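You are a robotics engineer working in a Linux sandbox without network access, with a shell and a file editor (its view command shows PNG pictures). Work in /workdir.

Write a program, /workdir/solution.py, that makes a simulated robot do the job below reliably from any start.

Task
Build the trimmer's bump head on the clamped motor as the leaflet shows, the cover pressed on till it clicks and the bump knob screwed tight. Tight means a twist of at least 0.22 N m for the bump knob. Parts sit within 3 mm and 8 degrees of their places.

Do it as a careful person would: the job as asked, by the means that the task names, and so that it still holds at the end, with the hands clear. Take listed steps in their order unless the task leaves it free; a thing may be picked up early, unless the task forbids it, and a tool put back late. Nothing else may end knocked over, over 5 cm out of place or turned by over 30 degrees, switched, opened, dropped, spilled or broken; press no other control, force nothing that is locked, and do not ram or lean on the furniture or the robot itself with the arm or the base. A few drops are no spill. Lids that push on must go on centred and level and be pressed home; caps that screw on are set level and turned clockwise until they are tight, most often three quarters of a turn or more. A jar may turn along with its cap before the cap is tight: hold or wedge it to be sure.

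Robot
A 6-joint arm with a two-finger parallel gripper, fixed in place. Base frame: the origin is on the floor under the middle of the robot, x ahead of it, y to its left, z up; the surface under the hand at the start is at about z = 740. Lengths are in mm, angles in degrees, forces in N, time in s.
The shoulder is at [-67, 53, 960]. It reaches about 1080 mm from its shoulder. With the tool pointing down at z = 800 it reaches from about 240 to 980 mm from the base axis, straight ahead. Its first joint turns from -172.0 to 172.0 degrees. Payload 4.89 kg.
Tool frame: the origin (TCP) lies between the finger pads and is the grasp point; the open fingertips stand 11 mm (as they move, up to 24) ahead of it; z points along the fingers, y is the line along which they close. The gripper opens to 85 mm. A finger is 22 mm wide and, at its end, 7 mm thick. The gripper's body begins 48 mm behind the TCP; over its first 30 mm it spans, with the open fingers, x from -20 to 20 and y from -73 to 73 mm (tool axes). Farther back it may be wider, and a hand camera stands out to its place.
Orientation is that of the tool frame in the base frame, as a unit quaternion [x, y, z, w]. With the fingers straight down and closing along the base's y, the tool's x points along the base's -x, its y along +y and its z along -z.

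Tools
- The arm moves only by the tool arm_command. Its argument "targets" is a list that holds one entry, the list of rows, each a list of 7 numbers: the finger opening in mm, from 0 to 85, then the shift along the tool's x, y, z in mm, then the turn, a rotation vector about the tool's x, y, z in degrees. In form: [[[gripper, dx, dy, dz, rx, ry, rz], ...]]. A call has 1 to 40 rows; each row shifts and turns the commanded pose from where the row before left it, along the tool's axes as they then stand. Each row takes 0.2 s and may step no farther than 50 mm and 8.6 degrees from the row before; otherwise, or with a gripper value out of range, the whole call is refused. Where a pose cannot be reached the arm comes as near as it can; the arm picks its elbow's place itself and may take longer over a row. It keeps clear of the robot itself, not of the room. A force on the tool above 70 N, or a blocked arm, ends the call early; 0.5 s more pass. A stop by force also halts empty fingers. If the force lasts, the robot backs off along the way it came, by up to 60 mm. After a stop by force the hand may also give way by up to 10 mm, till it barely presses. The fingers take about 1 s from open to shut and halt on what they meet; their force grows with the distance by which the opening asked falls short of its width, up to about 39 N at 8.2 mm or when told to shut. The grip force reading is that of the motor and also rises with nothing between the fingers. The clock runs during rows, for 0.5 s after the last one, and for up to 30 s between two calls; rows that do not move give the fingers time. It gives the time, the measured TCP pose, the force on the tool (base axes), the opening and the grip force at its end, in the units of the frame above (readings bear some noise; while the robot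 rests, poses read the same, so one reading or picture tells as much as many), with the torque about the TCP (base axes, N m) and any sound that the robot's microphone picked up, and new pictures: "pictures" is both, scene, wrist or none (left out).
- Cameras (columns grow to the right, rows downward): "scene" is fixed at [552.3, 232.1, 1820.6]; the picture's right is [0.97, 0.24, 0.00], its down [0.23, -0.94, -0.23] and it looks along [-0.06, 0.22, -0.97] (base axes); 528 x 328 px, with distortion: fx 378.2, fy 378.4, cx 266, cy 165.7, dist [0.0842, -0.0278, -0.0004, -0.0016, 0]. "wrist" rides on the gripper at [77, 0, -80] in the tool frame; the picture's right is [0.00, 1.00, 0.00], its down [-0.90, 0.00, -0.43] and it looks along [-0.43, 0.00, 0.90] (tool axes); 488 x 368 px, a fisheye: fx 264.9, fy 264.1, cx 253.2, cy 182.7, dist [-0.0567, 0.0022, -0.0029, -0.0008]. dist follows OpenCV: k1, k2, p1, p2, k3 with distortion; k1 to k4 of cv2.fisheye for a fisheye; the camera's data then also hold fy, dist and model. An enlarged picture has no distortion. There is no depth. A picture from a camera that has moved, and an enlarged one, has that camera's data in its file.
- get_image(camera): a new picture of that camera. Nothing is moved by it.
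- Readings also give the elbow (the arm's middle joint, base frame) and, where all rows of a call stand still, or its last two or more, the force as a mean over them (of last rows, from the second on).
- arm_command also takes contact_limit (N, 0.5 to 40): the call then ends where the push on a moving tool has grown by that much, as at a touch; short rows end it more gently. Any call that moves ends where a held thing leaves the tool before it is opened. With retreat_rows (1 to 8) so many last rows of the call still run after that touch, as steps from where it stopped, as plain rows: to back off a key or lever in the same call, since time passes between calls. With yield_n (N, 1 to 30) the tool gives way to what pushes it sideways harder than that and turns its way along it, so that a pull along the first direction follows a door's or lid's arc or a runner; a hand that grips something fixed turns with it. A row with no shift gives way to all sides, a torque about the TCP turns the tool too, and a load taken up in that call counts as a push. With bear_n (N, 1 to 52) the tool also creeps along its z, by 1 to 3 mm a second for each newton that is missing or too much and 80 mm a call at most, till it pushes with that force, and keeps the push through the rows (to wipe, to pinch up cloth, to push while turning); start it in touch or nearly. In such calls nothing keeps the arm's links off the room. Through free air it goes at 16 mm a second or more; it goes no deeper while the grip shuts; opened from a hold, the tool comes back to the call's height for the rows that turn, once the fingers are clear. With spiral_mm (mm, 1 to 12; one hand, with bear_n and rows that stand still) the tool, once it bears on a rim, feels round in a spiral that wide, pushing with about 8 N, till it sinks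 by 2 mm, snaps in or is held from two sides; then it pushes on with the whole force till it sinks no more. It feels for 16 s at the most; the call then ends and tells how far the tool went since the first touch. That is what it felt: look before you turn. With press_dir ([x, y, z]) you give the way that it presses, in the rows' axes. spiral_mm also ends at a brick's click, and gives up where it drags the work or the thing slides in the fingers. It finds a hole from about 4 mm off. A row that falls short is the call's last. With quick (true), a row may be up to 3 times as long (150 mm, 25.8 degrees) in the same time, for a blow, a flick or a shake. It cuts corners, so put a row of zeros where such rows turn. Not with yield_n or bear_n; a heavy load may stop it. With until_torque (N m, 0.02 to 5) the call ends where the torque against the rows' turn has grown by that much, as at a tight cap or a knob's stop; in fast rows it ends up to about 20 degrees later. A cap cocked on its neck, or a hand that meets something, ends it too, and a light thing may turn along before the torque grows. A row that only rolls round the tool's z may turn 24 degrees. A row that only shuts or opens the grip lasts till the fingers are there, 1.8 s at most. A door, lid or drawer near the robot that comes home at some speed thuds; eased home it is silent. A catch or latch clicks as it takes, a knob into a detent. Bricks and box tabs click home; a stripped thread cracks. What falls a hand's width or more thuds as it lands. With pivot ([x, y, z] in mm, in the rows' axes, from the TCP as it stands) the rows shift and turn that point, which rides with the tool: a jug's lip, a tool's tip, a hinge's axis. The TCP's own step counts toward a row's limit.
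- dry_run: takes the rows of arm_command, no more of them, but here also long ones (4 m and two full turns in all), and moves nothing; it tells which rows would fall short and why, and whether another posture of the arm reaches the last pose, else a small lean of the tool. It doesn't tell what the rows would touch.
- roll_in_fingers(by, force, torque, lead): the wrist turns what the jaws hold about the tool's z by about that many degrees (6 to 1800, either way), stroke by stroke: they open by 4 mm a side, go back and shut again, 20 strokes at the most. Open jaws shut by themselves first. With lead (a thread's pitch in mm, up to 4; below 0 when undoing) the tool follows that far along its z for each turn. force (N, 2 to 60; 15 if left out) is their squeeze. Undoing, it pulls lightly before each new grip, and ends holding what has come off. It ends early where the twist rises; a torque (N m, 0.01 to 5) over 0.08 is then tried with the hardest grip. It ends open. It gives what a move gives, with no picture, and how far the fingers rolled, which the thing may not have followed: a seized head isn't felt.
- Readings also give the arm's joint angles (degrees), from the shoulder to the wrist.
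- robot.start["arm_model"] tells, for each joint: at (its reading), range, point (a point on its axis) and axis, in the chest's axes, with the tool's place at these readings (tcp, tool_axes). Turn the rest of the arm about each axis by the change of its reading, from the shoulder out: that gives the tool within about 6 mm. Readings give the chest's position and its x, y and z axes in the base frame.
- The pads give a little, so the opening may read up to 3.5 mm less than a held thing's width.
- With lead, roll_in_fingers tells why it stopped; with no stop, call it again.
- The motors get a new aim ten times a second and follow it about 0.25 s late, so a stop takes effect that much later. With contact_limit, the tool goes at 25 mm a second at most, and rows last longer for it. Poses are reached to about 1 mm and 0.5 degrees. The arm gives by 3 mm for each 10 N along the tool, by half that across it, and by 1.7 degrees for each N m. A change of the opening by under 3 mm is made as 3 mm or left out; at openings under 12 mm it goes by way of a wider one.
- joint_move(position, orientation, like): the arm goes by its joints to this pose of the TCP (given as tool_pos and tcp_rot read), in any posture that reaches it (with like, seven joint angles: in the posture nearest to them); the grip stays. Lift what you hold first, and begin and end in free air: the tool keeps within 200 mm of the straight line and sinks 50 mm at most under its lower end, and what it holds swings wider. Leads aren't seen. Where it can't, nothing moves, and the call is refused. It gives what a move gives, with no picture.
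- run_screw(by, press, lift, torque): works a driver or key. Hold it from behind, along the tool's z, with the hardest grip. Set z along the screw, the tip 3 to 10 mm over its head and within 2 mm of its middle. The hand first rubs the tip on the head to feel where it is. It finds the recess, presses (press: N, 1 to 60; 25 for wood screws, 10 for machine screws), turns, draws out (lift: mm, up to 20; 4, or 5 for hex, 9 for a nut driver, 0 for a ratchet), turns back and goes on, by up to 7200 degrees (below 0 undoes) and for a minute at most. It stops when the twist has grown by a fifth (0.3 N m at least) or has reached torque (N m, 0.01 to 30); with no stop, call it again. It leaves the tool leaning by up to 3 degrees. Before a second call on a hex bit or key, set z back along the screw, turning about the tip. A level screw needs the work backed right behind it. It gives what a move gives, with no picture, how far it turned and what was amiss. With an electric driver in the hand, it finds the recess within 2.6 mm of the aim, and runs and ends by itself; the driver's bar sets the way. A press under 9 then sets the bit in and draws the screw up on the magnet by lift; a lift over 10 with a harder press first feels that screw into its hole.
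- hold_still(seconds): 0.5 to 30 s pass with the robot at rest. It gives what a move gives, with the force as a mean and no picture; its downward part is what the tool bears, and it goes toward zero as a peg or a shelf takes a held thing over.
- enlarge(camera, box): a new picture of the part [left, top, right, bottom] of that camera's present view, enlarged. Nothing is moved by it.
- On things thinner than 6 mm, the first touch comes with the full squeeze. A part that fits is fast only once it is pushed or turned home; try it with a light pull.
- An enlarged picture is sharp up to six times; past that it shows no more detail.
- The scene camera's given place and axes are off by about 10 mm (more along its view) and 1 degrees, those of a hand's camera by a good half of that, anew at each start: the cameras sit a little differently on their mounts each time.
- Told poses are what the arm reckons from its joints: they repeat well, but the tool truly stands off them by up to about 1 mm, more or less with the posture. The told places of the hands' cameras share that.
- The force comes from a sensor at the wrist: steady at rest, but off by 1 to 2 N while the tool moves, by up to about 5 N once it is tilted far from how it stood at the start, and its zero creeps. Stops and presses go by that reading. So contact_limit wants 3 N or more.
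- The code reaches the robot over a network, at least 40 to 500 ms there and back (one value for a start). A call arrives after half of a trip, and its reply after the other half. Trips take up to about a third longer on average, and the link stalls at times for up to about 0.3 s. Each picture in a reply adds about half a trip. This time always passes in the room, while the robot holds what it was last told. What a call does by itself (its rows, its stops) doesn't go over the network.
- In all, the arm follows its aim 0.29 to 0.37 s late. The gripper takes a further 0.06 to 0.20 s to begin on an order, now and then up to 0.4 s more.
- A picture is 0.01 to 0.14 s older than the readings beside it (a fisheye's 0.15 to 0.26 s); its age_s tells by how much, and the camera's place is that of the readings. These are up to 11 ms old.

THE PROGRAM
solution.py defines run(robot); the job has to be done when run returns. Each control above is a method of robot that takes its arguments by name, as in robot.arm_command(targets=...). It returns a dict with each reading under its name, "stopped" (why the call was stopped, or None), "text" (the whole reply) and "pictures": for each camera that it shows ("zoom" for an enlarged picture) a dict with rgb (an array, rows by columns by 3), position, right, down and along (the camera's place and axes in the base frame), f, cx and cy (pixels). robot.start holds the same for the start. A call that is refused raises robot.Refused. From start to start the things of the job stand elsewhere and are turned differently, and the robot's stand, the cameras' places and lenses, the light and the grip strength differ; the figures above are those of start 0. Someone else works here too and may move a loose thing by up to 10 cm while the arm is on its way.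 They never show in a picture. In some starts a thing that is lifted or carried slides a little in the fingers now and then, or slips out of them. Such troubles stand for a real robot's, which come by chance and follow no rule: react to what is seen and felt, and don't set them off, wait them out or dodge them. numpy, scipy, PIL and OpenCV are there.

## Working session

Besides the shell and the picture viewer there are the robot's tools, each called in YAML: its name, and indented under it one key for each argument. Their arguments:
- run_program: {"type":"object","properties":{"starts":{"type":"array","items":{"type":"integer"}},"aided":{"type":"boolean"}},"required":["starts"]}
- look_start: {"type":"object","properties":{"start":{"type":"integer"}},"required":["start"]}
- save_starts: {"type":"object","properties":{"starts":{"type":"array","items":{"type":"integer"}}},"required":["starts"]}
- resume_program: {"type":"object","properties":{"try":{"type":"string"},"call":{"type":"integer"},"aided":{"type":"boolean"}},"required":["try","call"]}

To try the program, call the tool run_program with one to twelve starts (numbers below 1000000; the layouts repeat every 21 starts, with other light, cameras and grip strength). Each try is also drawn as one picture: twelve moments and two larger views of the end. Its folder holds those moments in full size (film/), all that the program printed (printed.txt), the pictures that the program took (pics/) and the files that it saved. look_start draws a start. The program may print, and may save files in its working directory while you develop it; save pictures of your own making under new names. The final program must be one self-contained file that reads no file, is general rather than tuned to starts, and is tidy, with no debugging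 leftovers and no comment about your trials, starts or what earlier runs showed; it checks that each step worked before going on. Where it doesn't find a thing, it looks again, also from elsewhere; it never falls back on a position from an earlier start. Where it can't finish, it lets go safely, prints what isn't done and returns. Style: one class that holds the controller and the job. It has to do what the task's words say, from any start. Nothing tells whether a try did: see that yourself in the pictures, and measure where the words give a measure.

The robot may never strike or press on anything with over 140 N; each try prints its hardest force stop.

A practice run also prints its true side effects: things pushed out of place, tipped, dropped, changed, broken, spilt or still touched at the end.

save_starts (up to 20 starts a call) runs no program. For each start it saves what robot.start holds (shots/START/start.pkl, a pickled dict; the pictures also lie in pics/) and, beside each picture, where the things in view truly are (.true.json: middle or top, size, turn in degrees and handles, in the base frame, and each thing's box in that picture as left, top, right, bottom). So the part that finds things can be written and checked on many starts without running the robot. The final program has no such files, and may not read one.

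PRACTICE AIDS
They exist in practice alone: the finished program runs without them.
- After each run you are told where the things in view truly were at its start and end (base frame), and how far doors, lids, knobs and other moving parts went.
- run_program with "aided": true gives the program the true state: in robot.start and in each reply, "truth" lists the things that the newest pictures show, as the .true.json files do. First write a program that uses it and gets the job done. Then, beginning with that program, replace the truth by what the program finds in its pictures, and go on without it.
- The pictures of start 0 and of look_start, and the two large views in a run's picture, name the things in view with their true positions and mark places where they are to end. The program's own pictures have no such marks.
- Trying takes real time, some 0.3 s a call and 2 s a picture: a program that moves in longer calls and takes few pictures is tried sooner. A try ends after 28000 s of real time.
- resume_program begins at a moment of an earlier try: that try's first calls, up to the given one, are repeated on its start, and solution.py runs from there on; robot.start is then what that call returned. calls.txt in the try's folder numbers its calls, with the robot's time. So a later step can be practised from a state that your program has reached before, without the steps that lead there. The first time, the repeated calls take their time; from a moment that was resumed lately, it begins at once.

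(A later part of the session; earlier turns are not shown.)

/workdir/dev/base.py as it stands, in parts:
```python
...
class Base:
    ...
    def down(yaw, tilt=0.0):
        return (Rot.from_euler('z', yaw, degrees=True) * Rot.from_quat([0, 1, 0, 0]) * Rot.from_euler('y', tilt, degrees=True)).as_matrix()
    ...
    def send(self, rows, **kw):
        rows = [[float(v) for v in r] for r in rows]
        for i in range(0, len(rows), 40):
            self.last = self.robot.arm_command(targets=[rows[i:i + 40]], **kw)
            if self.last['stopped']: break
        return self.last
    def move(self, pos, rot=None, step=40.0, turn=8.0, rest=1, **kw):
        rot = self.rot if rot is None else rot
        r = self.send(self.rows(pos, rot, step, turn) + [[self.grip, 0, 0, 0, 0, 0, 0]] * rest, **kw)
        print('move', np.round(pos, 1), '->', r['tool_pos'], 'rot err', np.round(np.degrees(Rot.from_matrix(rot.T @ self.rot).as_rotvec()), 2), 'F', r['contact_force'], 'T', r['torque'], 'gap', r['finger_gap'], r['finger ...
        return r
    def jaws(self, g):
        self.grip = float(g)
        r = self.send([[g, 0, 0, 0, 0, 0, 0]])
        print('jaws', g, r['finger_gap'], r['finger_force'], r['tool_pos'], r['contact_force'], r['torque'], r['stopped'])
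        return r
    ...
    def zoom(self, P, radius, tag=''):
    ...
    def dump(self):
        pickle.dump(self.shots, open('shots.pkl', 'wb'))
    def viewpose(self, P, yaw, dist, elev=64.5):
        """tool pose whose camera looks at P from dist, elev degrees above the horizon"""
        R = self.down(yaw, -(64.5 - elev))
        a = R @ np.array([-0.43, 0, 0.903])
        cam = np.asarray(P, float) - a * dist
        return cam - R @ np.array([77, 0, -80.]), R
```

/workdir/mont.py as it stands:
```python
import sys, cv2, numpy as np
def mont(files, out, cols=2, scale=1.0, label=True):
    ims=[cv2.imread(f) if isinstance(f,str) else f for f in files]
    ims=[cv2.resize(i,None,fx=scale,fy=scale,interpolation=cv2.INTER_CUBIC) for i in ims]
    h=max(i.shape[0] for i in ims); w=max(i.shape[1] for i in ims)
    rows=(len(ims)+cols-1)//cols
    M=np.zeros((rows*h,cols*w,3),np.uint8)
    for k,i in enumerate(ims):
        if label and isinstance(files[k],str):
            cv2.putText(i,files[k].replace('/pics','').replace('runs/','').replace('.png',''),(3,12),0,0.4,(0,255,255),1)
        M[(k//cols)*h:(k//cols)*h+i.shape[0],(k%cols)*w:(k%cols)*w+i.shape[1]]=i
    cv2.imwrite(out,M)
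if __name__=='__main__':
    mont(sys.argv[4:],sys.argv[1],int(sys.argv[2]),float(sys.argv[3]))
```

```bash
cd /workdir; ls runs/004*/pics/*zoom.png | wc -l; f=(runs/004*/pics/*zoom.png); python3 mont.py v/a.png 4 0.85 ${f[@]:0:12}; python3 mont.py v/b.png 3 1.0 ${f[@]:12:6};  python3 mont.py v/c.png 4 0.95 ${f[@]:18:12}; grep -v None runs/004*/printed.txt | grep move
```

```text
31
```

View /workdir/v/a.png

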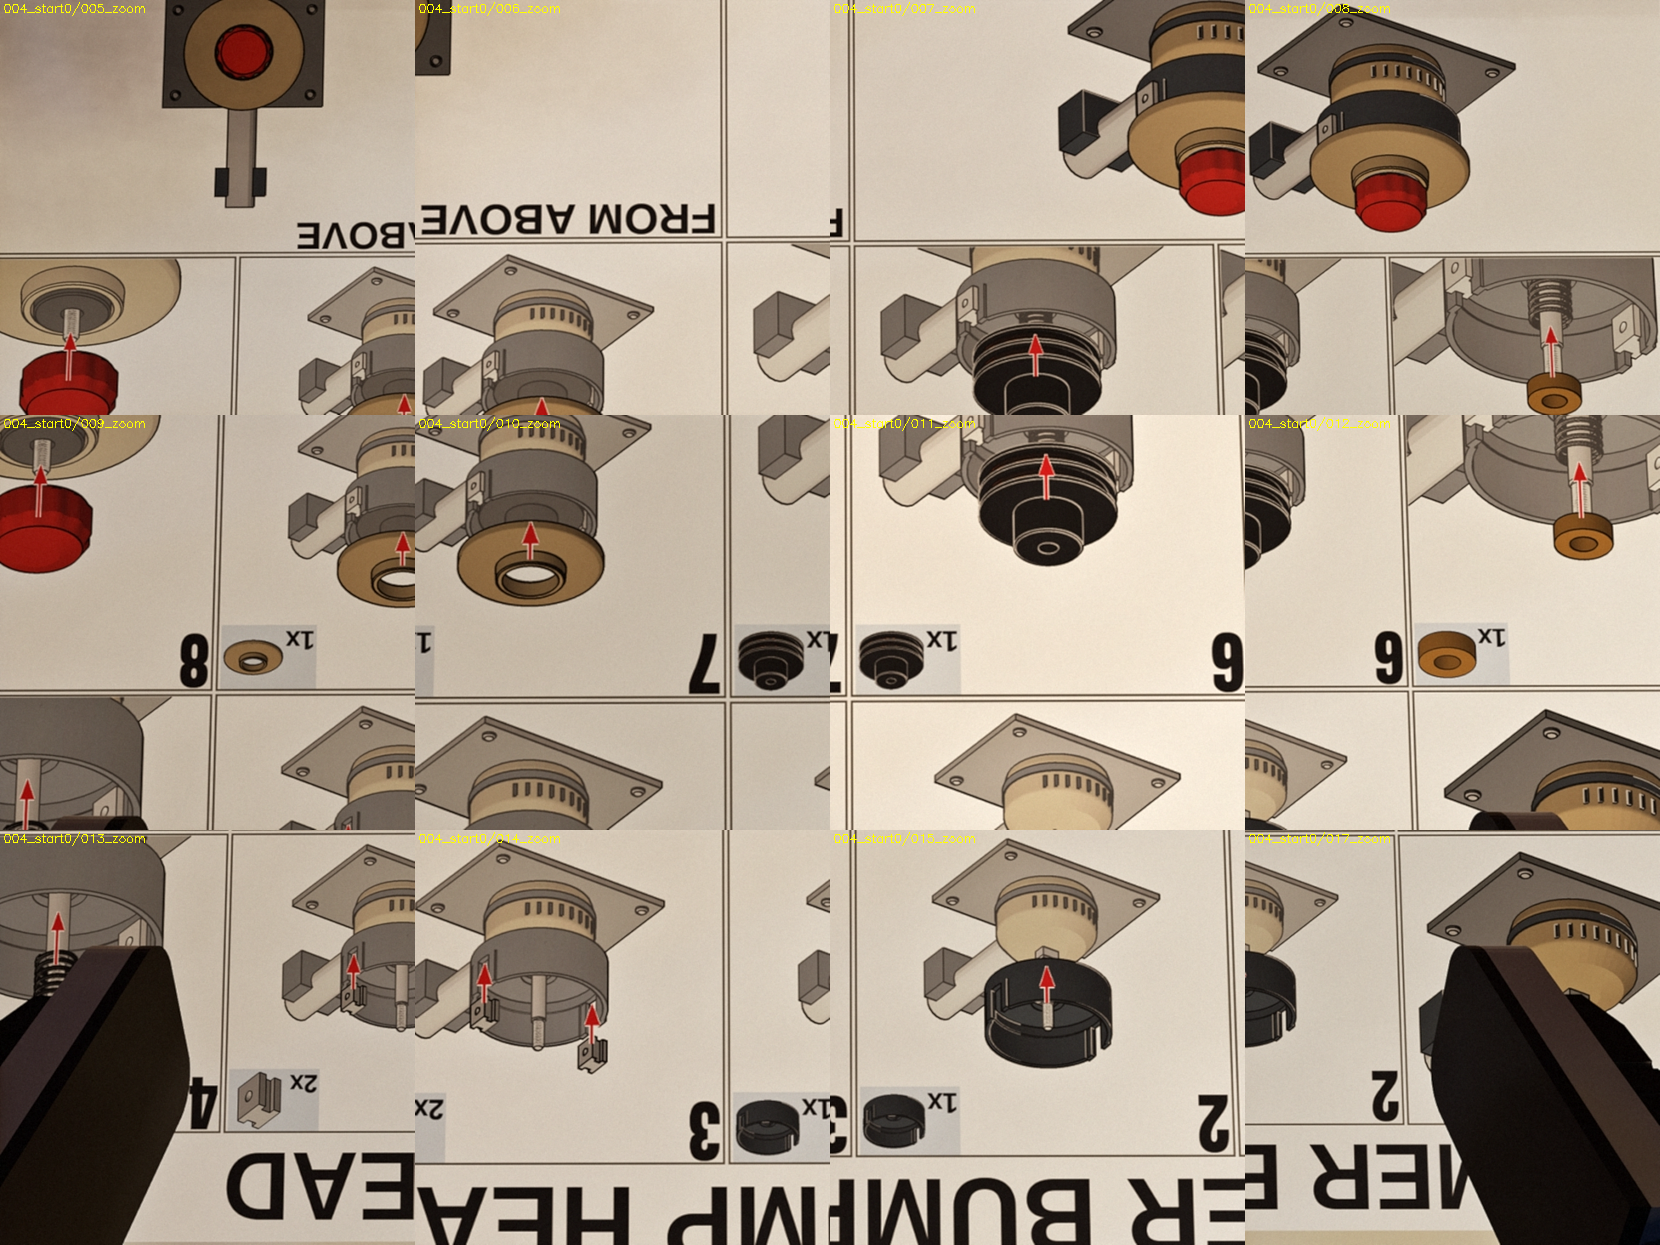

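View /workdir/v/b.png

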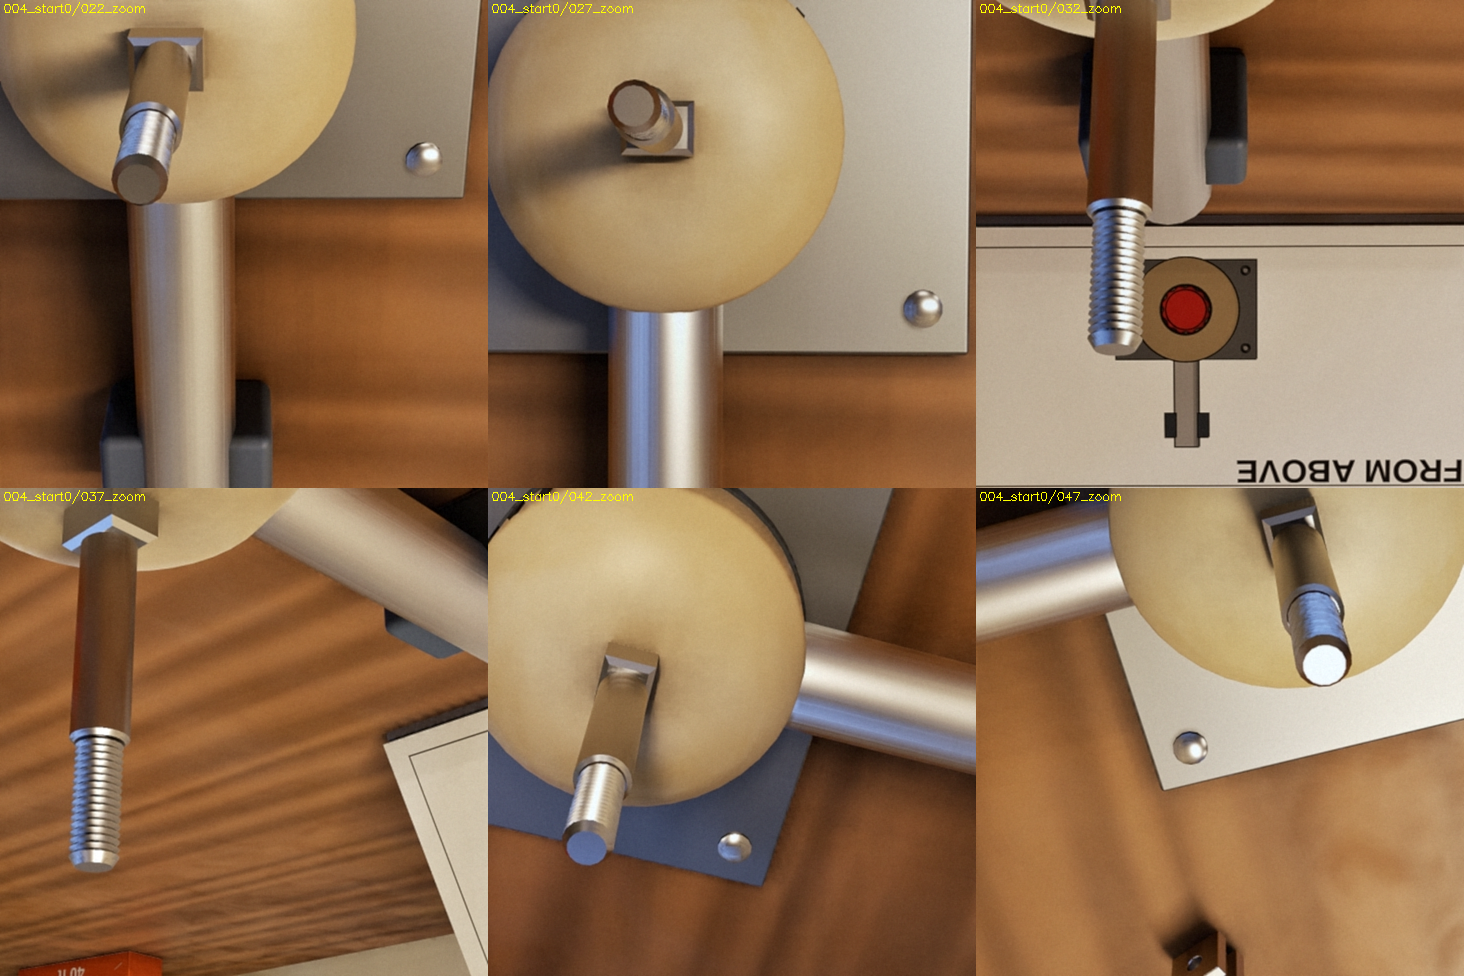

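View /workdir/v/c.png

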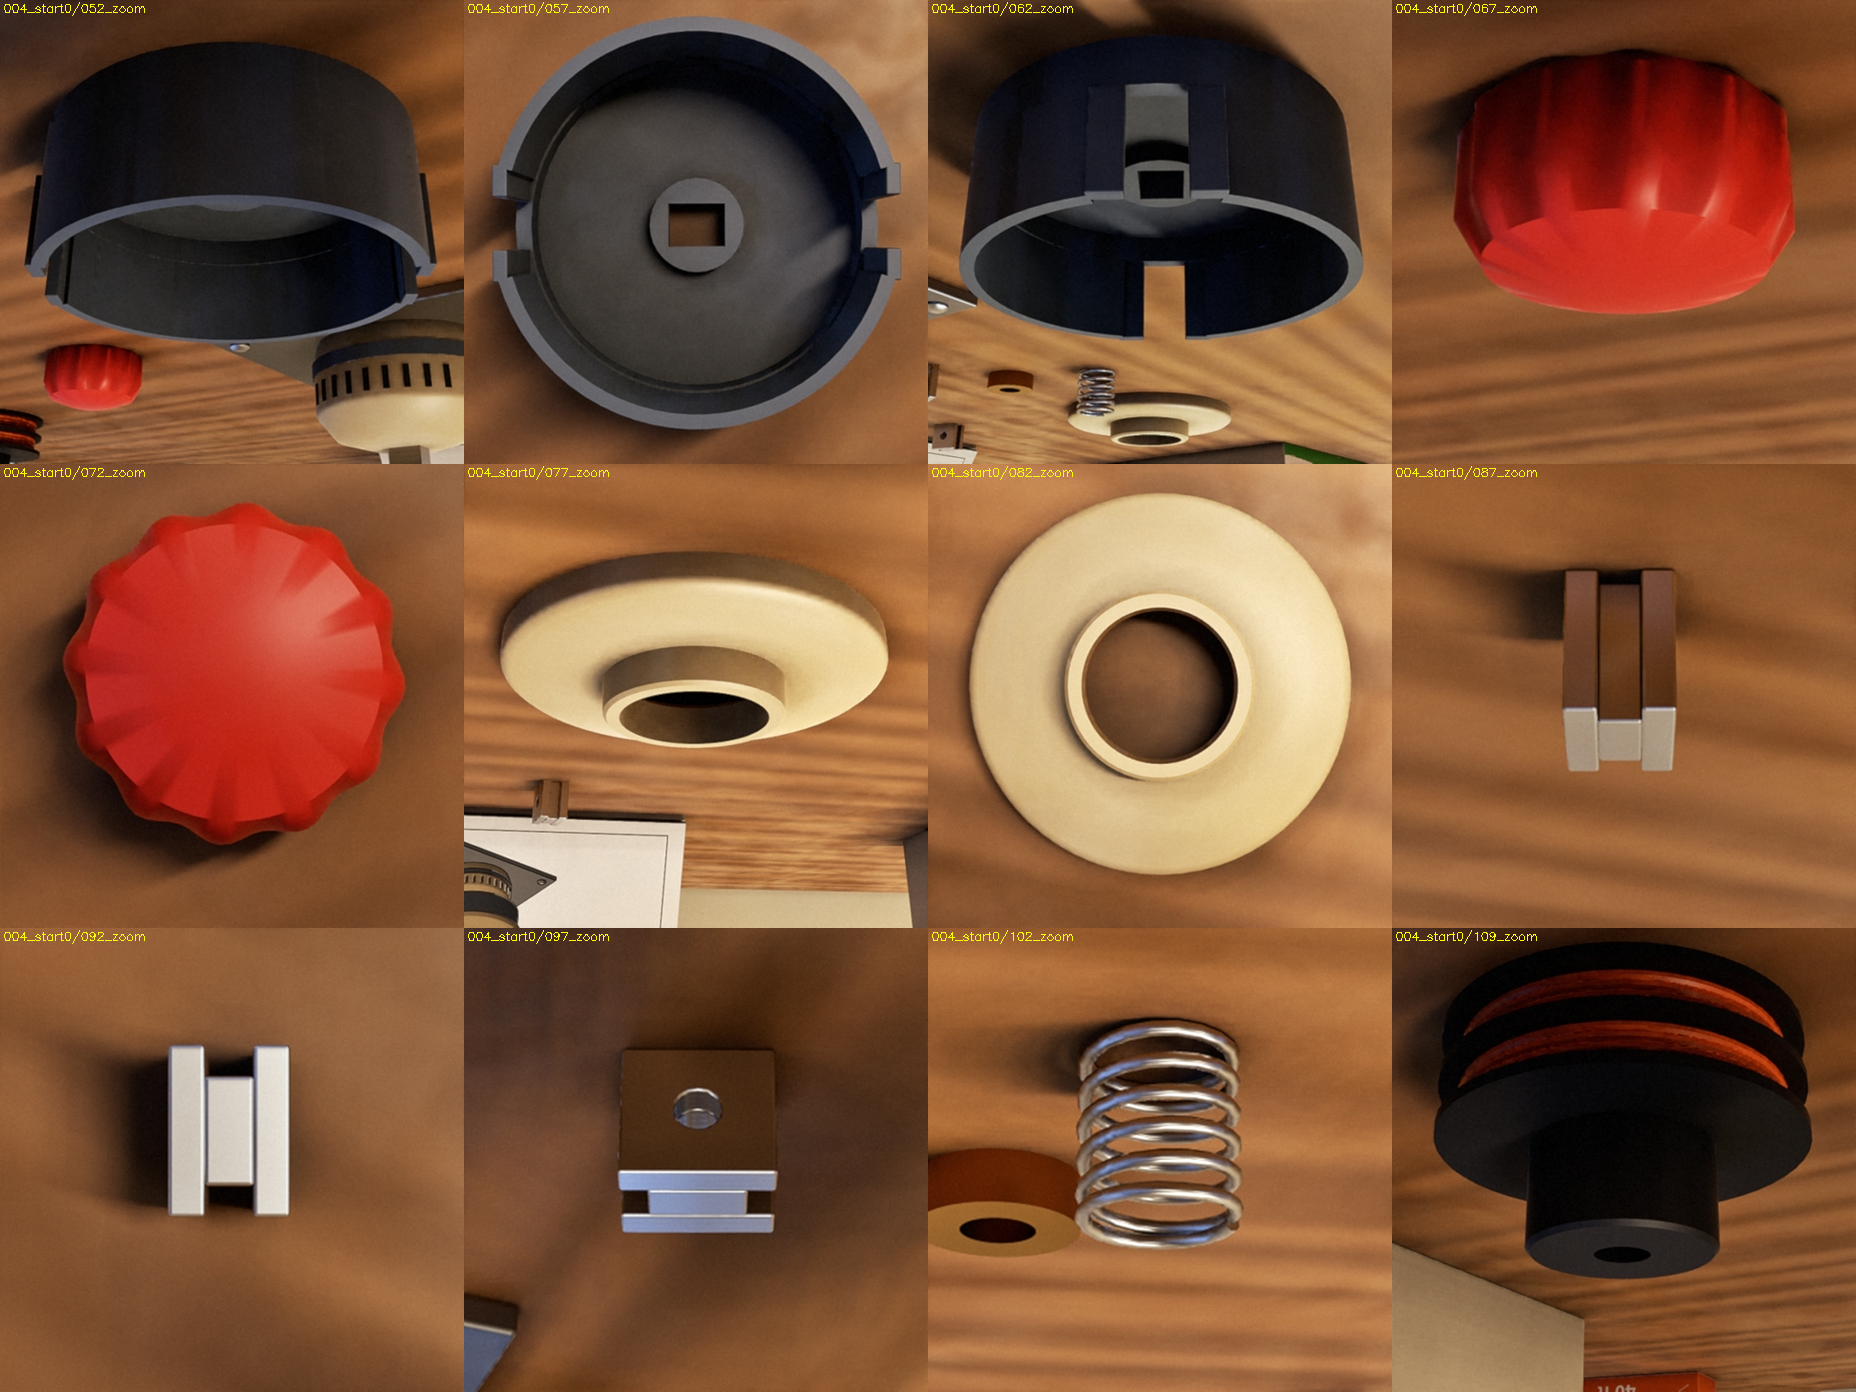

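```bash
cd /workdir; cat > dev/e3.py <<'EOF'
def run(robot):
    b = Base(robot)
    M = np.array([653, 469, 790.])
    b.move([500, 400, 1000], b.down(45))
    for yaw, elev, dist in ((45, 64.5, 260), (-45, 64.5, 260), (135, 64.5, 260), (-100, 64.5, 260), (-45, 64.5, 200), (45, 64.5, 200), (45, 90, 260), (45, 40, 260), (0, 40, 260), (90, 40, 260), (45, 64.5, 360), (45, 22, 260)):
        p, R = b.viewpose(M, yaw, dist, elev)
        if yaw == -100: b.move([653, 469, 960], b.down(20))
        b.move(p, R); b.zoom(M, 85, 'motor'); b.zoom(M + [0, 0, 40], 35, 'motor')
    b.dump()
    b.move([450, 450, 850], b.down(45))
    def raw(rows, **kw):
        r = b.send(rows, **kw)
        print(np.round(np.sum(np.array(rows)[:, 1:], 0), 2), len(rows), '->', r['tool_pos'], r['tcp_rot'], r['contact_force'], r['time_s'], r['stopped'])
    for i in range(3): raw([[85, 0, 0, 0, 0, 0, 0]])
    for i in range(5): raw([[85, 0.2, 0, 0, 0, 0, 0]])
    for i in range(3): raw([[85, 0, 0, 0, 0, 0, 0]])
    for i in range(5): raw([[85, 0, 0, 1, 0, 0, 0]])
    for i in range(5): raw([[85, 0, 0, -10, 0, 0, 0]])
    for i in range(5): raw([[85, 0, 0, 1, 0, 0, 0]] * 10)
    for i in range(3): raw([[85, 0, 0, 0, 0, 0, 0]] * 5)
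    for g in (85, 70, 55, 45, 35, 25, 15, 5, 0):
        b.move([450, 450, 780], b.down(45))
        b.jaws(g)
        b.move([450, 450, 770], b.down(45))
        r = b.send([[g, 0, 0, 0.6, 0, 0, 0]] * 40, contact_limit=4)
        print('touch', g, r['text'])
        r = robot.hold_still(seconds=0.6); print(r['tool_pos'], r['contact_force'], r['finger_gap'])
        b.last = r
EOF
cat dev/base.py dev/e3.py > solution.py
python3 - <<'EOF'
import pickle, numpy as np
from scipy.spatial.transform import Rotation as Rot
for i in range(0,20,2):
    s=pickle.load(open(f'shots/{i}/start.pkl','rb'))
    c=s['pictures']['wrist']; R=Rot.from_quat(s['tcp_rot']).as_matrix()
    print(i, np.round((c['position']-s['tool_pos'])@R,1), np.round(c['along']@R,4), np.round(c['right']@R,4), c['cx'], c['cy'], c['dist'])
EOF
```

```text
0 [ 76.5   0.6 -79.4] [-4.299e-01 -5.000e-04  9.028e-01] [0.0017 1.     0.0013] 253.2 182.7 [-0.0567  0.0022 -0.0029 -0.0008]
2 [ 77.7   0.2 -79.4] [-4.303e-01  7.000e-04  9.027e-01] [ 6.e-04  1.e+00 -5.e-04] 253.2 182.7 [-0.0567  0.0022 -0.0029 -0.0008]
4 [ 76.   -0.5 -79.6] [-0.43   -0.0011  0.9028] [7.0e-04 1.0e+00 1.5e-03] 253.2 182.7 [-0.0567  0.0022 -0.0029 -0.0008]
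6 [ 77.7  -0.5 -79.1] [-0.4304 -0.0017  0.9026] [-2.0e-04  1.0e+00  1.8e-03] 253.2 182.7 [-0.0567  0.0022 -0.0029 -0.0008]
8 [ 76.    0.2 -79.1] [-4.308e-01 -2.000e-04  9.024e-01] [-2.e-04  1.e+00  1.e-04] 253.2 182.7 [-0.0567  0.0022 -0.0029 -0.0008]
10 [ 77.5   0.4 -79.5] [-4.300e-01 -8.000e-04  9.029e-01] [-1.5e-03  1.0e+00  3.0e-04] 253.2 182.7 [-0.0567  0.0022 -0.0029 -0.0008]
12 [ 77.6   0.3 -79.3] [-4.292e-01  8.000e-04  9.033e-01] [ 1.5e-03  1.0e+00 -2.0e-04] 253.2 182.7 [-0.0567  0.0022 -0.0029 -0.0008]
14 [ 76.1   0.4 -79.3] [-0.429   0.0017  0.9033] [ 5.0e-04  1.0e+00 -1.5e-03] 253.2 182.7 [-0.0567  0.0022 -0.0029 -0.0008]
16 [ 76.4  -0.7 -79. ] [-0.4315 -0.0019  0.9021] [-0.0016  1.      0.0013] 253.2 182.7 [-0.0567  0.0022 -0.0029 -0.0008]
18 [ 77.8  -0.5 -79.2] [-0.4322  0.0013  0.9017] [-6.0e-04  1.0e+00 -1.7e-03] 253.2 182.7 [-0.0567  0.0022 -0.0029 -0.0008]
```

run_program:
  starts: [0]

```text
start 0: the program ran to its end; ended at 198 s after 113 calls; force stops 0; side effects: none; picture: runs/005_start0/film.png
truly, at the start (base frame, mm): spool housing middle [518.0, 340.0, 758.0], turned 101.0 degrees; line eyelet middle [601.0, 570.0, 748.0], turned -22.0 degrees; line eyelet middle [600.0, 731.0, 748.0], turned -60.0 degrees; coil spring middle [512.0, 564.0, 751.0], turned -55.0 degrees; thrust collar middle [557.0, 581.0, 744.0], turned 113.0 degrees; wound spool middle [889.0, 241.0, 763.0], turned 128.0 degrees; housing cover middle [468.0, 658.0, 749.0], turned -74.0 degrees; bump knob middle [718.0, 309.0, 753.0], turned 120.0 degrees
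truly, at the end (base frame, mm): spool housing middle [518.0, 340.0, 758.0], turned 101.0 degrees; line eyelet middle [601.0, 570.0, 748.0], turned -22.0 degrees; line eyelet middle [600.0, 731.0, 748.0], turned -60.0 degrees; coil spring middle [512.0, 564.0, 751.0], turned -55.0 degrees; thrust collar middle [557.0, 581.0, 744.0], turned 113.0 degrees; wound spool middle [889.0, 241.0, 763.0], turned 128.0 degrees; housing cover middle [468.0, 658.0, 749.0], turned -74.0 degrees; bump knob middle [718.0, 309.0, 753.0], turned 120.0 degrees; leaflet middle [800.0, 733.0, 873.0], turned -45.0 degrees
0, 0.0]
contact_force: [0.4, 0.1, 1.6]
torque: [0.01, 0.02, 0.02]
finger_gap: 15.3
finger_force: 0.1
joint angles: [36.1, 33.8, 0.0, 107.7, 141.6, 90.0, -9.2]
elbow: [247.1, 144.9, 1313.2]
joints allow a turn about the tool's z of: [180.0, -160.0]
chest position: [0.1, -0.1, 960.0]
chest axes: [[1.0, 0.0, 0.0], [0.0, 1.0, 0.0], [0.0, 0.0, 1.0]]
stopped in row 14: the force on the tool changed by as much as was asked; the commanded pose now lies on the row's line, as far along as the tool got
[449.9, 450.2, 764.3] [-0.3, 0.0, 1.0] 15.3
move [450 450 780] -> [451.2, 449.4, 780.0] rot err [ 0.04 -0.11  0.23] F [0.0, 0.3, 0.2] T [-0.06, 0.0, -0.01] gap 15.3 0.1 t 180.6 None
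jaws 5 4.8 0.0 [451.2, 449.5, 780.0] [-0.2, 0.2, -0.1] [-0.04, -0.03, -0.01] None
move [450 450 770] -> [449.4, 449.9, 770.1] rot err [ 0.04 -0.11  0.23] F [-0.1, 0.9, 1.3] T [-0.15, -0.02, 0.01] gap 4.8 0.1 t 183.3 None
touch 5 time_s: 186.9
tool_pos: [449.1, 449.8, 764.4]
tcp_rot: [-0.381, 0.925, 0.0, 0.0]
contact_force: [0.3, 0.6, 1.0]
torque: [-0.07, 0.02, 0.01]
finger_gap: 4.8
finger_force: 0.0
joint angles: [36.1, 33.7, 0.0, 107.9, 141.6, 90.0, -8.7]
elbow: [246.1, 145.2, 1313.0]
joints allow a turn about the tool's z of: [180.0, -160.0]
chest position: [0.1, -0.1, 960.0]
chest axes: [[1.0, 0.0, 0.0], [0.0, 1.0, 0.0], [0.0, 0.0, 1.0]]
stopped in row 14: the force on the tool changed by as much as was asked; the commanded pose now lies on the row's line, as far along as the tool got
[449.1, 449.8, 764.4] [0.0, 0.4, 0.8] 4.8
move [450 450 780] -> [450.2, 450.3, 780.0] rot err [-0.18  0.42 -0.28] F [-0.1, 0.0, 0.3] T [-0.01, -0.01, -0.02] gap 4.8 0.1 t 189.8 None
jaws 0 0.0 31.5 [450.2, 450.4, 780.1] [-0.3, -0.4, 0.4] [0.04, -0.04, -0.02] None
move [450 450 770] -> [450.3, 450.3, 770.1] rot err [ 0.04 -0.11 -0.28] F [0.4, 0.2, 0.7] T [-0.02, 0.07, 0.0] gap 0.0 31.3 t 192.5 None
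touch 0 time_s: 196.1
tool_pos: [450.3, 450.0, 764.0]
tcp_rot: [-0.385, 0.923, 0.0, 0.0]
contact_force: [0.4, 0.3, 0.9]
torque: [-0.04, 0.04, 0.0]
finger_gap: 0.0
finger_force: 31.3
joint angles: [36.1, 33.9, 0.0, 107.7, 141.6, 90.0, -9.2]
elbow: [246.9, 145.0, 1312.9]
joints allow a turn about the tool's z of: [180.0, -160.0]
chest position: [0.1, -0.1, 960.0]
chest axes: [[1.0, 0.0, 0.0], [0.0, 1.0, 0.0], [0.0, 0.0, 1.0]]
stopped in row 14: the force on the tool changed by as much as was asked; the commanded pose now lies on the row's line, as far along as the tool got
[450.2, 450.0, 764.0] [-0.3, 0.3, 0.6] 0.0
```

```bash
cd /workdir; grep -v '^zoom' runs/005*/printed.txt | grep -v -e '^chest' -e '^elbow' -e '^joint' -e '^tcp_rot' -e '^torque' -e '^finger_' | cut -c1-220 | tail -n +14
```

```text
move [560.9 376.9 880.6] -> [560.1, 377.4, 881.0] rot err [0.12 0.04 0.07] F [1.1, 0.1, 0.6] T [-0.07, 0.17, 0.08] gap 85.3 0.0 t 55.3 None
move [450 450 850] -> [450.4, 450.3, 850.2] rot err [ 0.15 -0.06  0.33] F [-0.1, 0.3, -0.1] T [-0.04, -0.02, -0.01] gap 85.3 0.1 t 58.5 None
[0 0 0 0 0 0] 1 -> [450.6, 450.1, 850.2] [-0.38, 0.925, -0.001, 0.002] [-0.3, 0.2, 0.2] 59.7 None
[0 0 0 0 0 0] 1 -> [450.6, 450.1, 850.2] [-0.38, 0.925, -0.001, 0.002] [-0.2, 0.4, 0.3] 60.9 None
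[0 0 0 0 0 0] 1 -> [450.6, 450.1, 850.2] [-0.38, 0.925, -0.001, 0.002] [-0.2, 0.2, 0.2] 62.1 None
[0.2 0.  0.  0.  0.  0. ] 1 -> [450.6, 450.1, 850.2] [-0.38, 0.925, -0.001, 0.002] [-0.4, 0.5, 0.3] 63.3 None
[0.2 0.  0.  0.  0.  0. ] 1 -> [450.6, 450.1, 850.2] [-0.38, 0.925, -0.001, 0.002] [-0.2, -0.1, 0.2] 64.5 None
[0.2 0.  0.  0.  0.  0. ] 1 -> [449.9, 449.2, 850.1] [-0.38, 0.925, -0.001, 0.002] [0.0, 0.1, -0.4] 65.7 None
[0.2 0.  0.  0.  0.  0. ] 1 -> [449.9, 449.3, 850.0] [-0.38, 0.925, -0.001, 0.002] [-0.1, 0.0, 0.1] 66.9 None
[0.2 0.  0.  0.  0.  0. ] 1 -> [449.9, 449.3, 850.0] [-0.38, 0.925, -0.001, 0.002] [0.1, 0.0, 0.0] 68.1 None
[0 0 0 0 0 0] 1 -> [449.9, 449.3, 850.0] [-0.38, 0.925, -0.001, 0.002] [0.1, 0.1, 0.2] 69.2 None
[0 0 0 0 0 0] 1 -> [449.9, 449.3, 850.0] [-0.38, 0.925, -0.001, 0.002] [-0.1, -0.3, -0.1] 70.4 None
[0 0 0 0 0 0] 1 -> [449.9, 449.3, 850.0] [-0.38, 0.925, -0.001, 0.002] [0.2, 0.3, -0.3] 71.7 None
[0 0 1 0 0 0] 1 -> [450.0, 449.2, 848.9] [-0.38, 0.925, -0.001, 0.001] [0.3, 0.3, 0.4] 72.9 None
[0 0 1 0 0 0] 1 -> [449.8, 449.2, 847.9] [-0.38, 0.925, -0.001, 0.001] [0.7, 0.5, 0.1] 74.1 None
[0 0 1 0 0 0] 1 -> [449.7, 449.2, 847.0] [-0.38, 0.925, -0.001, 0.001] [0.5, 0.4, -0.3] 75.3 None
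[0 0 1 0 0 0] 1 -> [449.7, 449.2, 845.7] [-0.38, 0.925, -0.001, 0.001] [0.8, 0.5, -0.4] 76.4 None
[0 0 1 0 0 0] 1 -> [449.7, 449.2, 845.0] [-0.38, 0.925, -0.001, 0.001] [-0.5, 0.0, -0.2] 77.6 None
[  0   0 -10   0   0   0] 1 -> [449.9, 449.0, 854.4] [-0.38, 0.925, -0.001, 0.002] [0.2, 0.6, 0.8] 78.8 None
[  0   0 -10   0   0   0] 1 -> [449.6, 449.0, 864.7] [-0.38, 0.925, -0.001, 0.002] [0.5, 0.7, 1.3] 79.9 None
[  0   0 -10   0   0   0] 1 -> [449.5, 449.0, 874.6] [-0.38, 0.925, -0.001, 0.002] [-0.2, -0.4, 0.6] 81.1 None
[  0   0 -10   0   0   0] 1 -> [449.3, 448.8, 884.1] [-0.38, 0.925, -0.001, 0.001] [-0.6, -0.2, 0.2] 82.3 None
[  0   0 -10   0   0   0] 1 -> [449.1, 448.8, 895.0] [-0.38, 0.925, -0.001, 0.002] [-0.2, -0.4, 0.4] 83.5 None
[ 0  0 10  0  0  0] 10 -> [449.4, 449.1, 885.1] [-0.38, 0.925, -0.001, 0.001] [0.7, 0.0, 0.8] 86.5 None
[ 0  0 10  0  0  0] 10 -> [449.4, 449.1, 874.8] [-0.38, 0.925, -0.001, 0.001] [0.6, 0.1, 0.7] 89.4 None
[ 0  0 10  0  0  0] 10 -> [449.5, 449.3, 864.9] [-0.38, 0.925, -0.001, 0.002] [0.6, 0.1, 0.2] 92.4 None
[ 0  0 10  0  0  0] 10 -> [449.5, 449.3, 854.4] [-0.38, 0.925, -0.001, 0.001] [0.3, -0.4, -0.2] 95.5 None
[ 0  0 10  0  0  0] 10 -> [449.2, 449.2, 844.8] [-0.38, 0.925, -0.001, 0.001] [-0.5, -0.5, 0.6] 98.4 None
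[0 0 0 0 0 0] 5 -> [449.2, 449.2, 844.8] [-0.38, 0.925, -0.001, 0.002] [-0.5, -0.2, 0.6] 100.4 None
[0 0 0 0 0 0] 5 -> [449.2, 449.2, 844.8] [-0.38, 0.925, -0.001, 0.002] [-0.6, 0.1, 0.4] 102.4 None
[0 0 0 0 0 0] 5 -> [449.2, 449.2, 844.8] [-0.38, 0.925, -0.001, 0.001] [-0.3, 0.0, 0.4] 104.3 None
move [450 450 780] -> [449.8, 449.7, 780.1] rot err [-0.13  0.32 -0.18] F [0.6, 0.0, 0.2] T [0.0, 0.09, 0.0] gap 85.3 0.0 t 106.0 None
jaws 85 85.3 0.0 [449.9, 449.7, 780.4] [0.4, 0.0, 0.2] [-0.01, 0.06, 0.0] None
move [450 450 770] -> [450.1, 449.8, 769.8] rot err [ 0.19 -0.17 -0.18] F [-0.4, -0.1, 0.4] T [0.0, -0.04, 0.01] gap 85.3 0.0 t 108.5 None
touch 85 time_s: 116.5
tool_pos: [450.6, 450.1, 751.0]
contact_force: [-0.7, 0.2, 1.0]
stopped in row 36: the force on the tool changed by as much as was asked; the commanded pose now lies on the row's line, as far along as the tool got
[450.6, 450.2, 751.0] [-0.8, 0.3, 1.0] 85.3
move [450 450 780] -> [449.5, 450.1, 779.8] rot err [ 0.19 -0.17 -0.18] F [-0.4, -0.3, 0.0] T [0.03, -0.06, -0.01] gap 85.3 0.0 t 119.3 None
jaws 70 70.4 0.1 [449.5, 450.1, 779.7] [0.4, 0.5, 1.2] [-0.07, 0.06, 0.0] None
move [450 450 770] -> [450.3, 449.9, 770.3] rot err [ 0.02  0.26 -0.18] F [-0.6, 0.1, 0.6] T [-0.01, -0.08, 0.02] gap 70.4 0.0 t 122.0 None
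touch 70 time_s: 128.3
tool_pos: [450.1, 450.0, 756.3]
contact_force: [0.1, 0.6, 1.4]
stopped in row 27: the force on the tool changed by as much as was asked; the commanded pose now lies on the row's line, as far along as the tool got
[450.1, 450.0, 756.3] [-0.2, 0.3, 0.9] 70.4
move [450 450 780] -> [450.1, 450.2, 779.6] rot err [ 0.02  0.26 -0.18] F [0.2, 0.2, 0.1] T [-0.05, 0.04, -0.01] gap 70.4 0.0 t 131.2 None
jaws 55 55.2 0.0 [450.0, 450.2, 779.6] [0.1, 0.5, -0.6] [-0.08, 0.02, -0.01] None
move [450 450 770] -> [450.2, 449.5, 770.3] rot err [-0.26  0.02  0.23] F [-0.1, -0.4, 0.4] T [0.03, -0.02, 0.02] gap 55.2 0.1 t 134.2 None
touch 55 time_s: 139.3
tool_pos: [450.2, 449.4, 760.2]
contact_force: [0.1, -0.5, 1.3]
stopped in row 22: the force on the tool changed by as much as was asked; the commanded pose now lies on the row's line, as far along as the tool got
[450.2, 449.4, 760.2] [-0.1, -0.3, 0.8] 55.2
move [450 450 780] -> [449.5, 450.3, 779.8] rot err [-0.26  0.02  0.23] F [0.3, 0.2, 0.7] T [-0.03, 0.03, 0.0] gap 55.2 0.1 t 142.1 None
jaws 45 45.2 0.1 [449.6, 450.3, 779.8] [0.0, 0.2, 0.4] [-0.04, 0.0, 0.0] None
move [450 450 770] -> [449.8, 450.3, 770.2] rot err [ 0.23  0.34 -0.28] F [-0.1, 0.2, 0.6] T [-0.04, -0.01, 0.01] gap 45.2 0.1 t 145.2 None
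touch 45 time_s: 149.7
tool_pos: [449.8, 450.1, 761.8]
contact_force: [0.1, 0.5, 0.5]
stopped in row 19: the force on the tool changed by as much as was asked; the commanded pose now lies on the row's line, as far along as the tool got
[449.8, 450.1, 761.8] [0.2, 0.1, 0.4] 45.2
move [450 450 780] -> [450.7, 449.4, 780.1] rot err [-0.02 -0.26  0.08] F [0.1, -0.3, 0.0] T [0.03, 0.03, -0.02] gap 45.2 0.1 t 152.5 None
jaws 35 35.1 0.1 [450.5, 449.6, 780.0] [-0.1, -0.5, -0.1] [0.05, 0.0, -0.02] None
move [450 450 770] -> [450.1, 450.7, 769.9] rot err [-0.02 -0.26  0.08] F [-0.2, -0.1, 0.9] T [0.01, -0.02, 0.0] gap 35.1 0.1 t 155.3 None
touch 35 time_s: 159.2
tool_pos: [449.9, 450.0, 763.0]
contact_force: [0.2, 0.8, 0.9]
stopped in row 16: the force on the tool changed by as much as was asked; the commanded pose now lies on the row's line, as far along as the tool got
[449.9, 450.0, 763.1] [-0.5, 0.5, 1.0] 35.1
move [450 450 780] -> [449.8, 450.0, 780.0] rot err [0.19 0.45 0.08] F [-0.3, 0.1, 0.1] T [-0.04, -0.02, -0.02] gap 35.1 0.0 t 162.1 None
jaws 25 25.2 0.0 [449.8, 450.0, 780.0] [-0.6, -0.1, 0.1] [0.0, -0.07, -0.02] None
move [450 450 770] -> [449.9, 450.0, 770.2] rot err [ 0.04 -0.11 -0.28] F [-0.1, 0.4, 0.7] T [-0.07, -0.02, 0.02] gap 25.2 0.1 t 165.0 None
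touch 25 time_s: 168.7
tool_pos: [450.0, 450.2, 764.0]
contact_force: [0.5, -0.4, 0.7]
stopped in row 14: the force on the tool changed by as much as was asked; the commanded pose now lies on the row's line, as far along as the tool got
[450.0, 450.2, 764.0] [0.2, -0.6, 0.6] 25.2
move [450 450 780] -> [449.8, 450.1, 779.8] rot err [0.   0.   0.23] F [-0.2, 0.0, 0.3] T [-0.02, -0.02, -0.01] gap 25.2 0.1 t 171.4 None
jaws 15 15.3 0.1 [449.8, 450.1, 779.8] [-0.1, -0.2, 0.0] [0.02, -0.01, -0.01] None
move [450 450 770] -> [450.1, 450.1, 770.2] rot err [-0.06 -0.15 -0.28] F [-0.1, -0.6, 0.5] T [0.08, -0.01, 0.0] gap 15.3 0.1 t 174.2 None
touch 15 time_s: 177.8
tool_pos: [450.0, 450.2, 764.3]
contact_force: [0.4, 0.1, 1.6]
stopped in row 14: the force on the tool changed by as much as was asked; the commanded pose now lies on the row's line, as far along as the tool got
[449.9, 450.2, 764.3] [-0.3, 0.0, 1.0] 15.3
move [450 450 780] -> [451.2, 449.4, 780.0] rot err [ 0.04 -0.11  0.23] F [0.0, 0.3, 0.2] T [-0.06, 0.0, -0.01] gap 15.3 0.1 t 180.6 None
jaws 5 4.8 0.0 [451.2, 449.5, 780.0] [-0.2, 0.2, -0.1] [-0.04, -0.03, -0.01] None
move [450 450 770] -> [449.4, 449.9, 770.1] rot err [ 0.04 -0.11  0.23] F [-0.1, 0.9, 1.3] T [-0.15, -0.02, 0.01] gap 4.8 0.1 t 183.3 None
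touch 5 time_s: 186.9
tool_pos: [449.1, 449.8, 764.4]
contact_force: [0.3, 0.6, 1.0]
stopped in row 14: the force on the tool changed by as much as was asked; the commanded pose now lies on the row's line, as far along as the tool got
[449.1, 449.8, 764.4] [0.0, 0.4, 0.8] 4.8
move [450 450 780] -> [450.2, 450.3, 780.0] rot err [-0.18  0.42 -0.28] F [-0.1, 0.0, 0.3] T [-0.01, -0.01, -0.02] gap 4.8 0.1 t 189.8 None
jaws 0 0.0 31.5 [450.2, 450.4, 780.1] [-0.3, -0.4, 0.4] [0.04, -0.04, -0.02] None
move [450 450 770] -> [450.3, 450.3, 770.1] rot err [ 0.04 -0.11 -0.28] F [0.4, 0.2, 0.7] T [-0.02, 0.07, 0.0] gap 0.0 31.3 t 192.5 None
touch 0 time_s: 196.1
tool_pos: [450.3, 450.0, 764.0]
contact_force: [0.4, 0.3, 0.9]
stopped in row 14: the force on the tool changed by as much as was asked; the commanded pose now lies on the row's line, as far along as the tool got
[450.2, 450.0, 764.0] [-0.3, 0.3, 0.6] 0.0
```

```bash
cd /workdir; f=(runs/005*/pics/*zoom.png); python3 mont.py v/a.png 6 0.62 ${f[@]}
```

```text
(no output)
```

View /workdir/v/a.png

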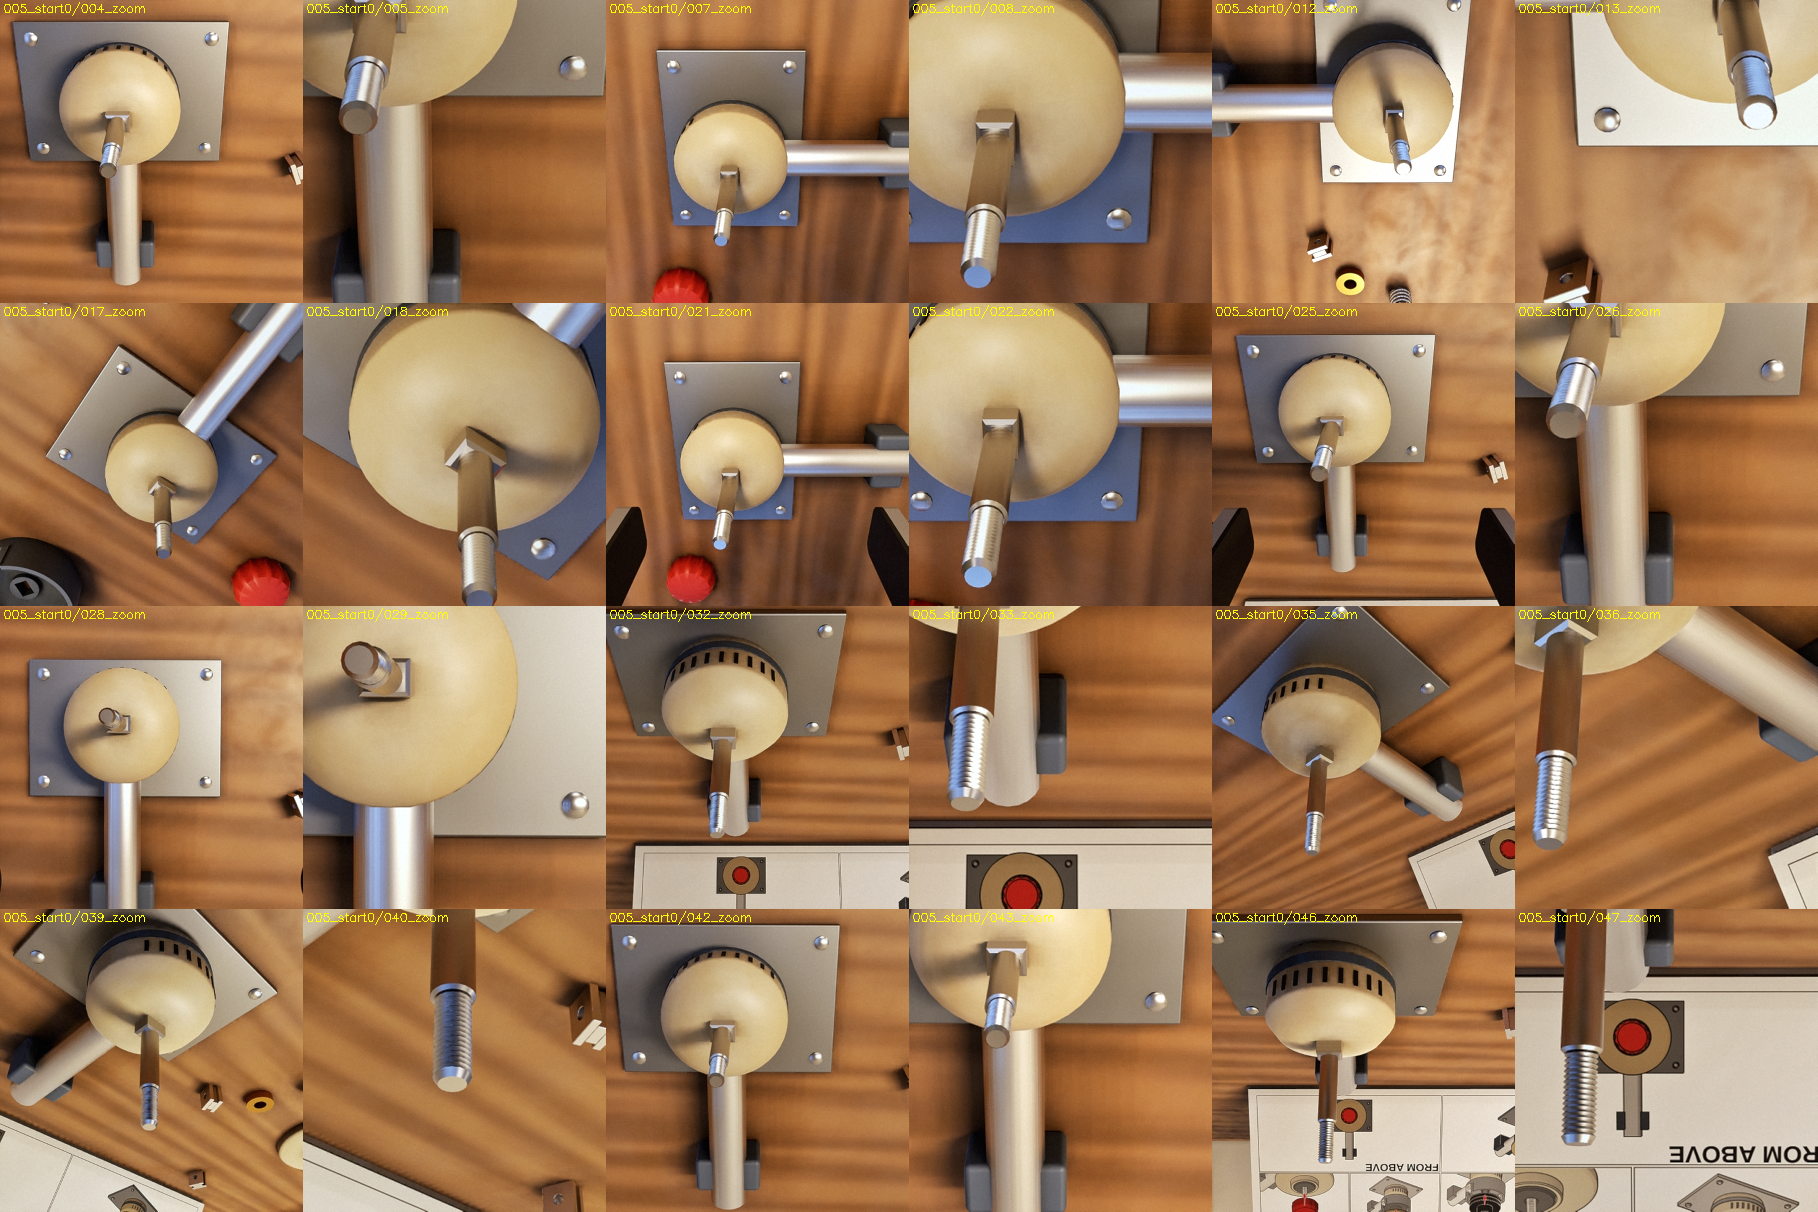

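```bash
cd /workdir; cat > dev/fit0.py <<'EOF'
import numpy as np, pickle, cv2
from scipy.spatial.transform import Rotation as Rot
from scipy.optimize import least_squares
S=pickle.load(open('runs/005_start0/shots.pkl','rb'))
def cam(pic,d):
    A=np.array([pic['right'],pic['down'],pic['along']]).T
    u,_,vt=np.linalg.svd(A); A=u@vt
    return pic['position']+A@d[:3], A@Rot.from_rotvec(np.radians(d[3:6])).as_matrix()
def proj(pic,d,P):
    p,A=cam(pic,d); q=(P-p)@A
    return np.c_[pic['cx']+pic['f']*q[:,0]/q[:,2], pic['cy']+pic['f']*q[:,1]/q[:,2]]
obs={0:dict(a=(12,21),b=(229,23),c=(219,160),d=(24,160),t=(108,169)),
 2:dict(b=(657,51),c=(805,51),d=(797,225),a=(674,225),t=(721,241)),
 4:dict(c=(1323,182),b=(1452,182),t=(1403,167)),
 6:dict(c=(119,346),b=(46,455),d=(277,458),t=(164,553)),
 12:dict(a=(30,660),b=(221,661),c=(219,796),d=(28,795),t=(108,717)),
 14:dict(b=(846,614),c=(827,735),t=(717,832)),
 22:dict(b=(1462,922),c=(1431,1014),t=(1325,1160))}
def res(x):
    d=x[:6]; X,Y,yaw,L,W,zp,zt,oy=x[6:]
    R=Rot.from_euler('z',yaw,degrees=True).as_matrix()
    pts=dict(a=[L,-W+oy,zp],b=[-L,-W+oy,zp],c=[-L,W+oy,zp],d=[L,W+oy,zp],t=[0,0,zt])
    r=[]
    for k,o in obs.items():
        for n,uv in o.items():
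            uv=(np.array(uv)-[303*(k%6),303*(k//6)])/0.62
            r.append(proj(S[k]['pic'],d,(R@pts[n]+[X,Y,740])[None])[0]-uv)
    return np.concatenate(r+[d[:3]/5,d[3:]/0.5])
s=least_squares(res,[0,0,0,0,0,0,650,465,-45,70,50,4,125,0])
print(np.round(s.x,2),np.round(s.fun,1))
EOF
python3 dev/fit0.py
```

```text
[-4.4000e-01  2.8100e+00 -1.4400e+00  2.2000e-01 -6.0000e-02  4.0000e-01
  6.5473e+02  4.4119e+02 -4.5570e+01  7.0950e+01  4.9700e+01  2.6300e+00
  1.1475e+02  4.0000e-02] [-1.8  0.9  0.6 -0.6 -1.3 -0.5  7.9 -1.6 -0.6  1.7 -0.3 -1.7  0.4 -0.1
 -2.1  1.8 -0.7  0.9  0.4 -1.6 -0.6 -0.2 -0.9  0.   2.8 -0.4 -0.5 -0.1
 -0.9  0.6 -0.6 -1.3  1.5 -0.3 -1.9  0.1  1.5  0.7  1.6  1.2  1.1 -0.5
 -1.7  0.1  0.5  0.5 -4.2 -0.2 -2.1 -0.2  0.1 -0.2  2.   1.4 -0.5 -0.
 -0.1  0.6 -0.3  0.4 -0.1  0.8]
```

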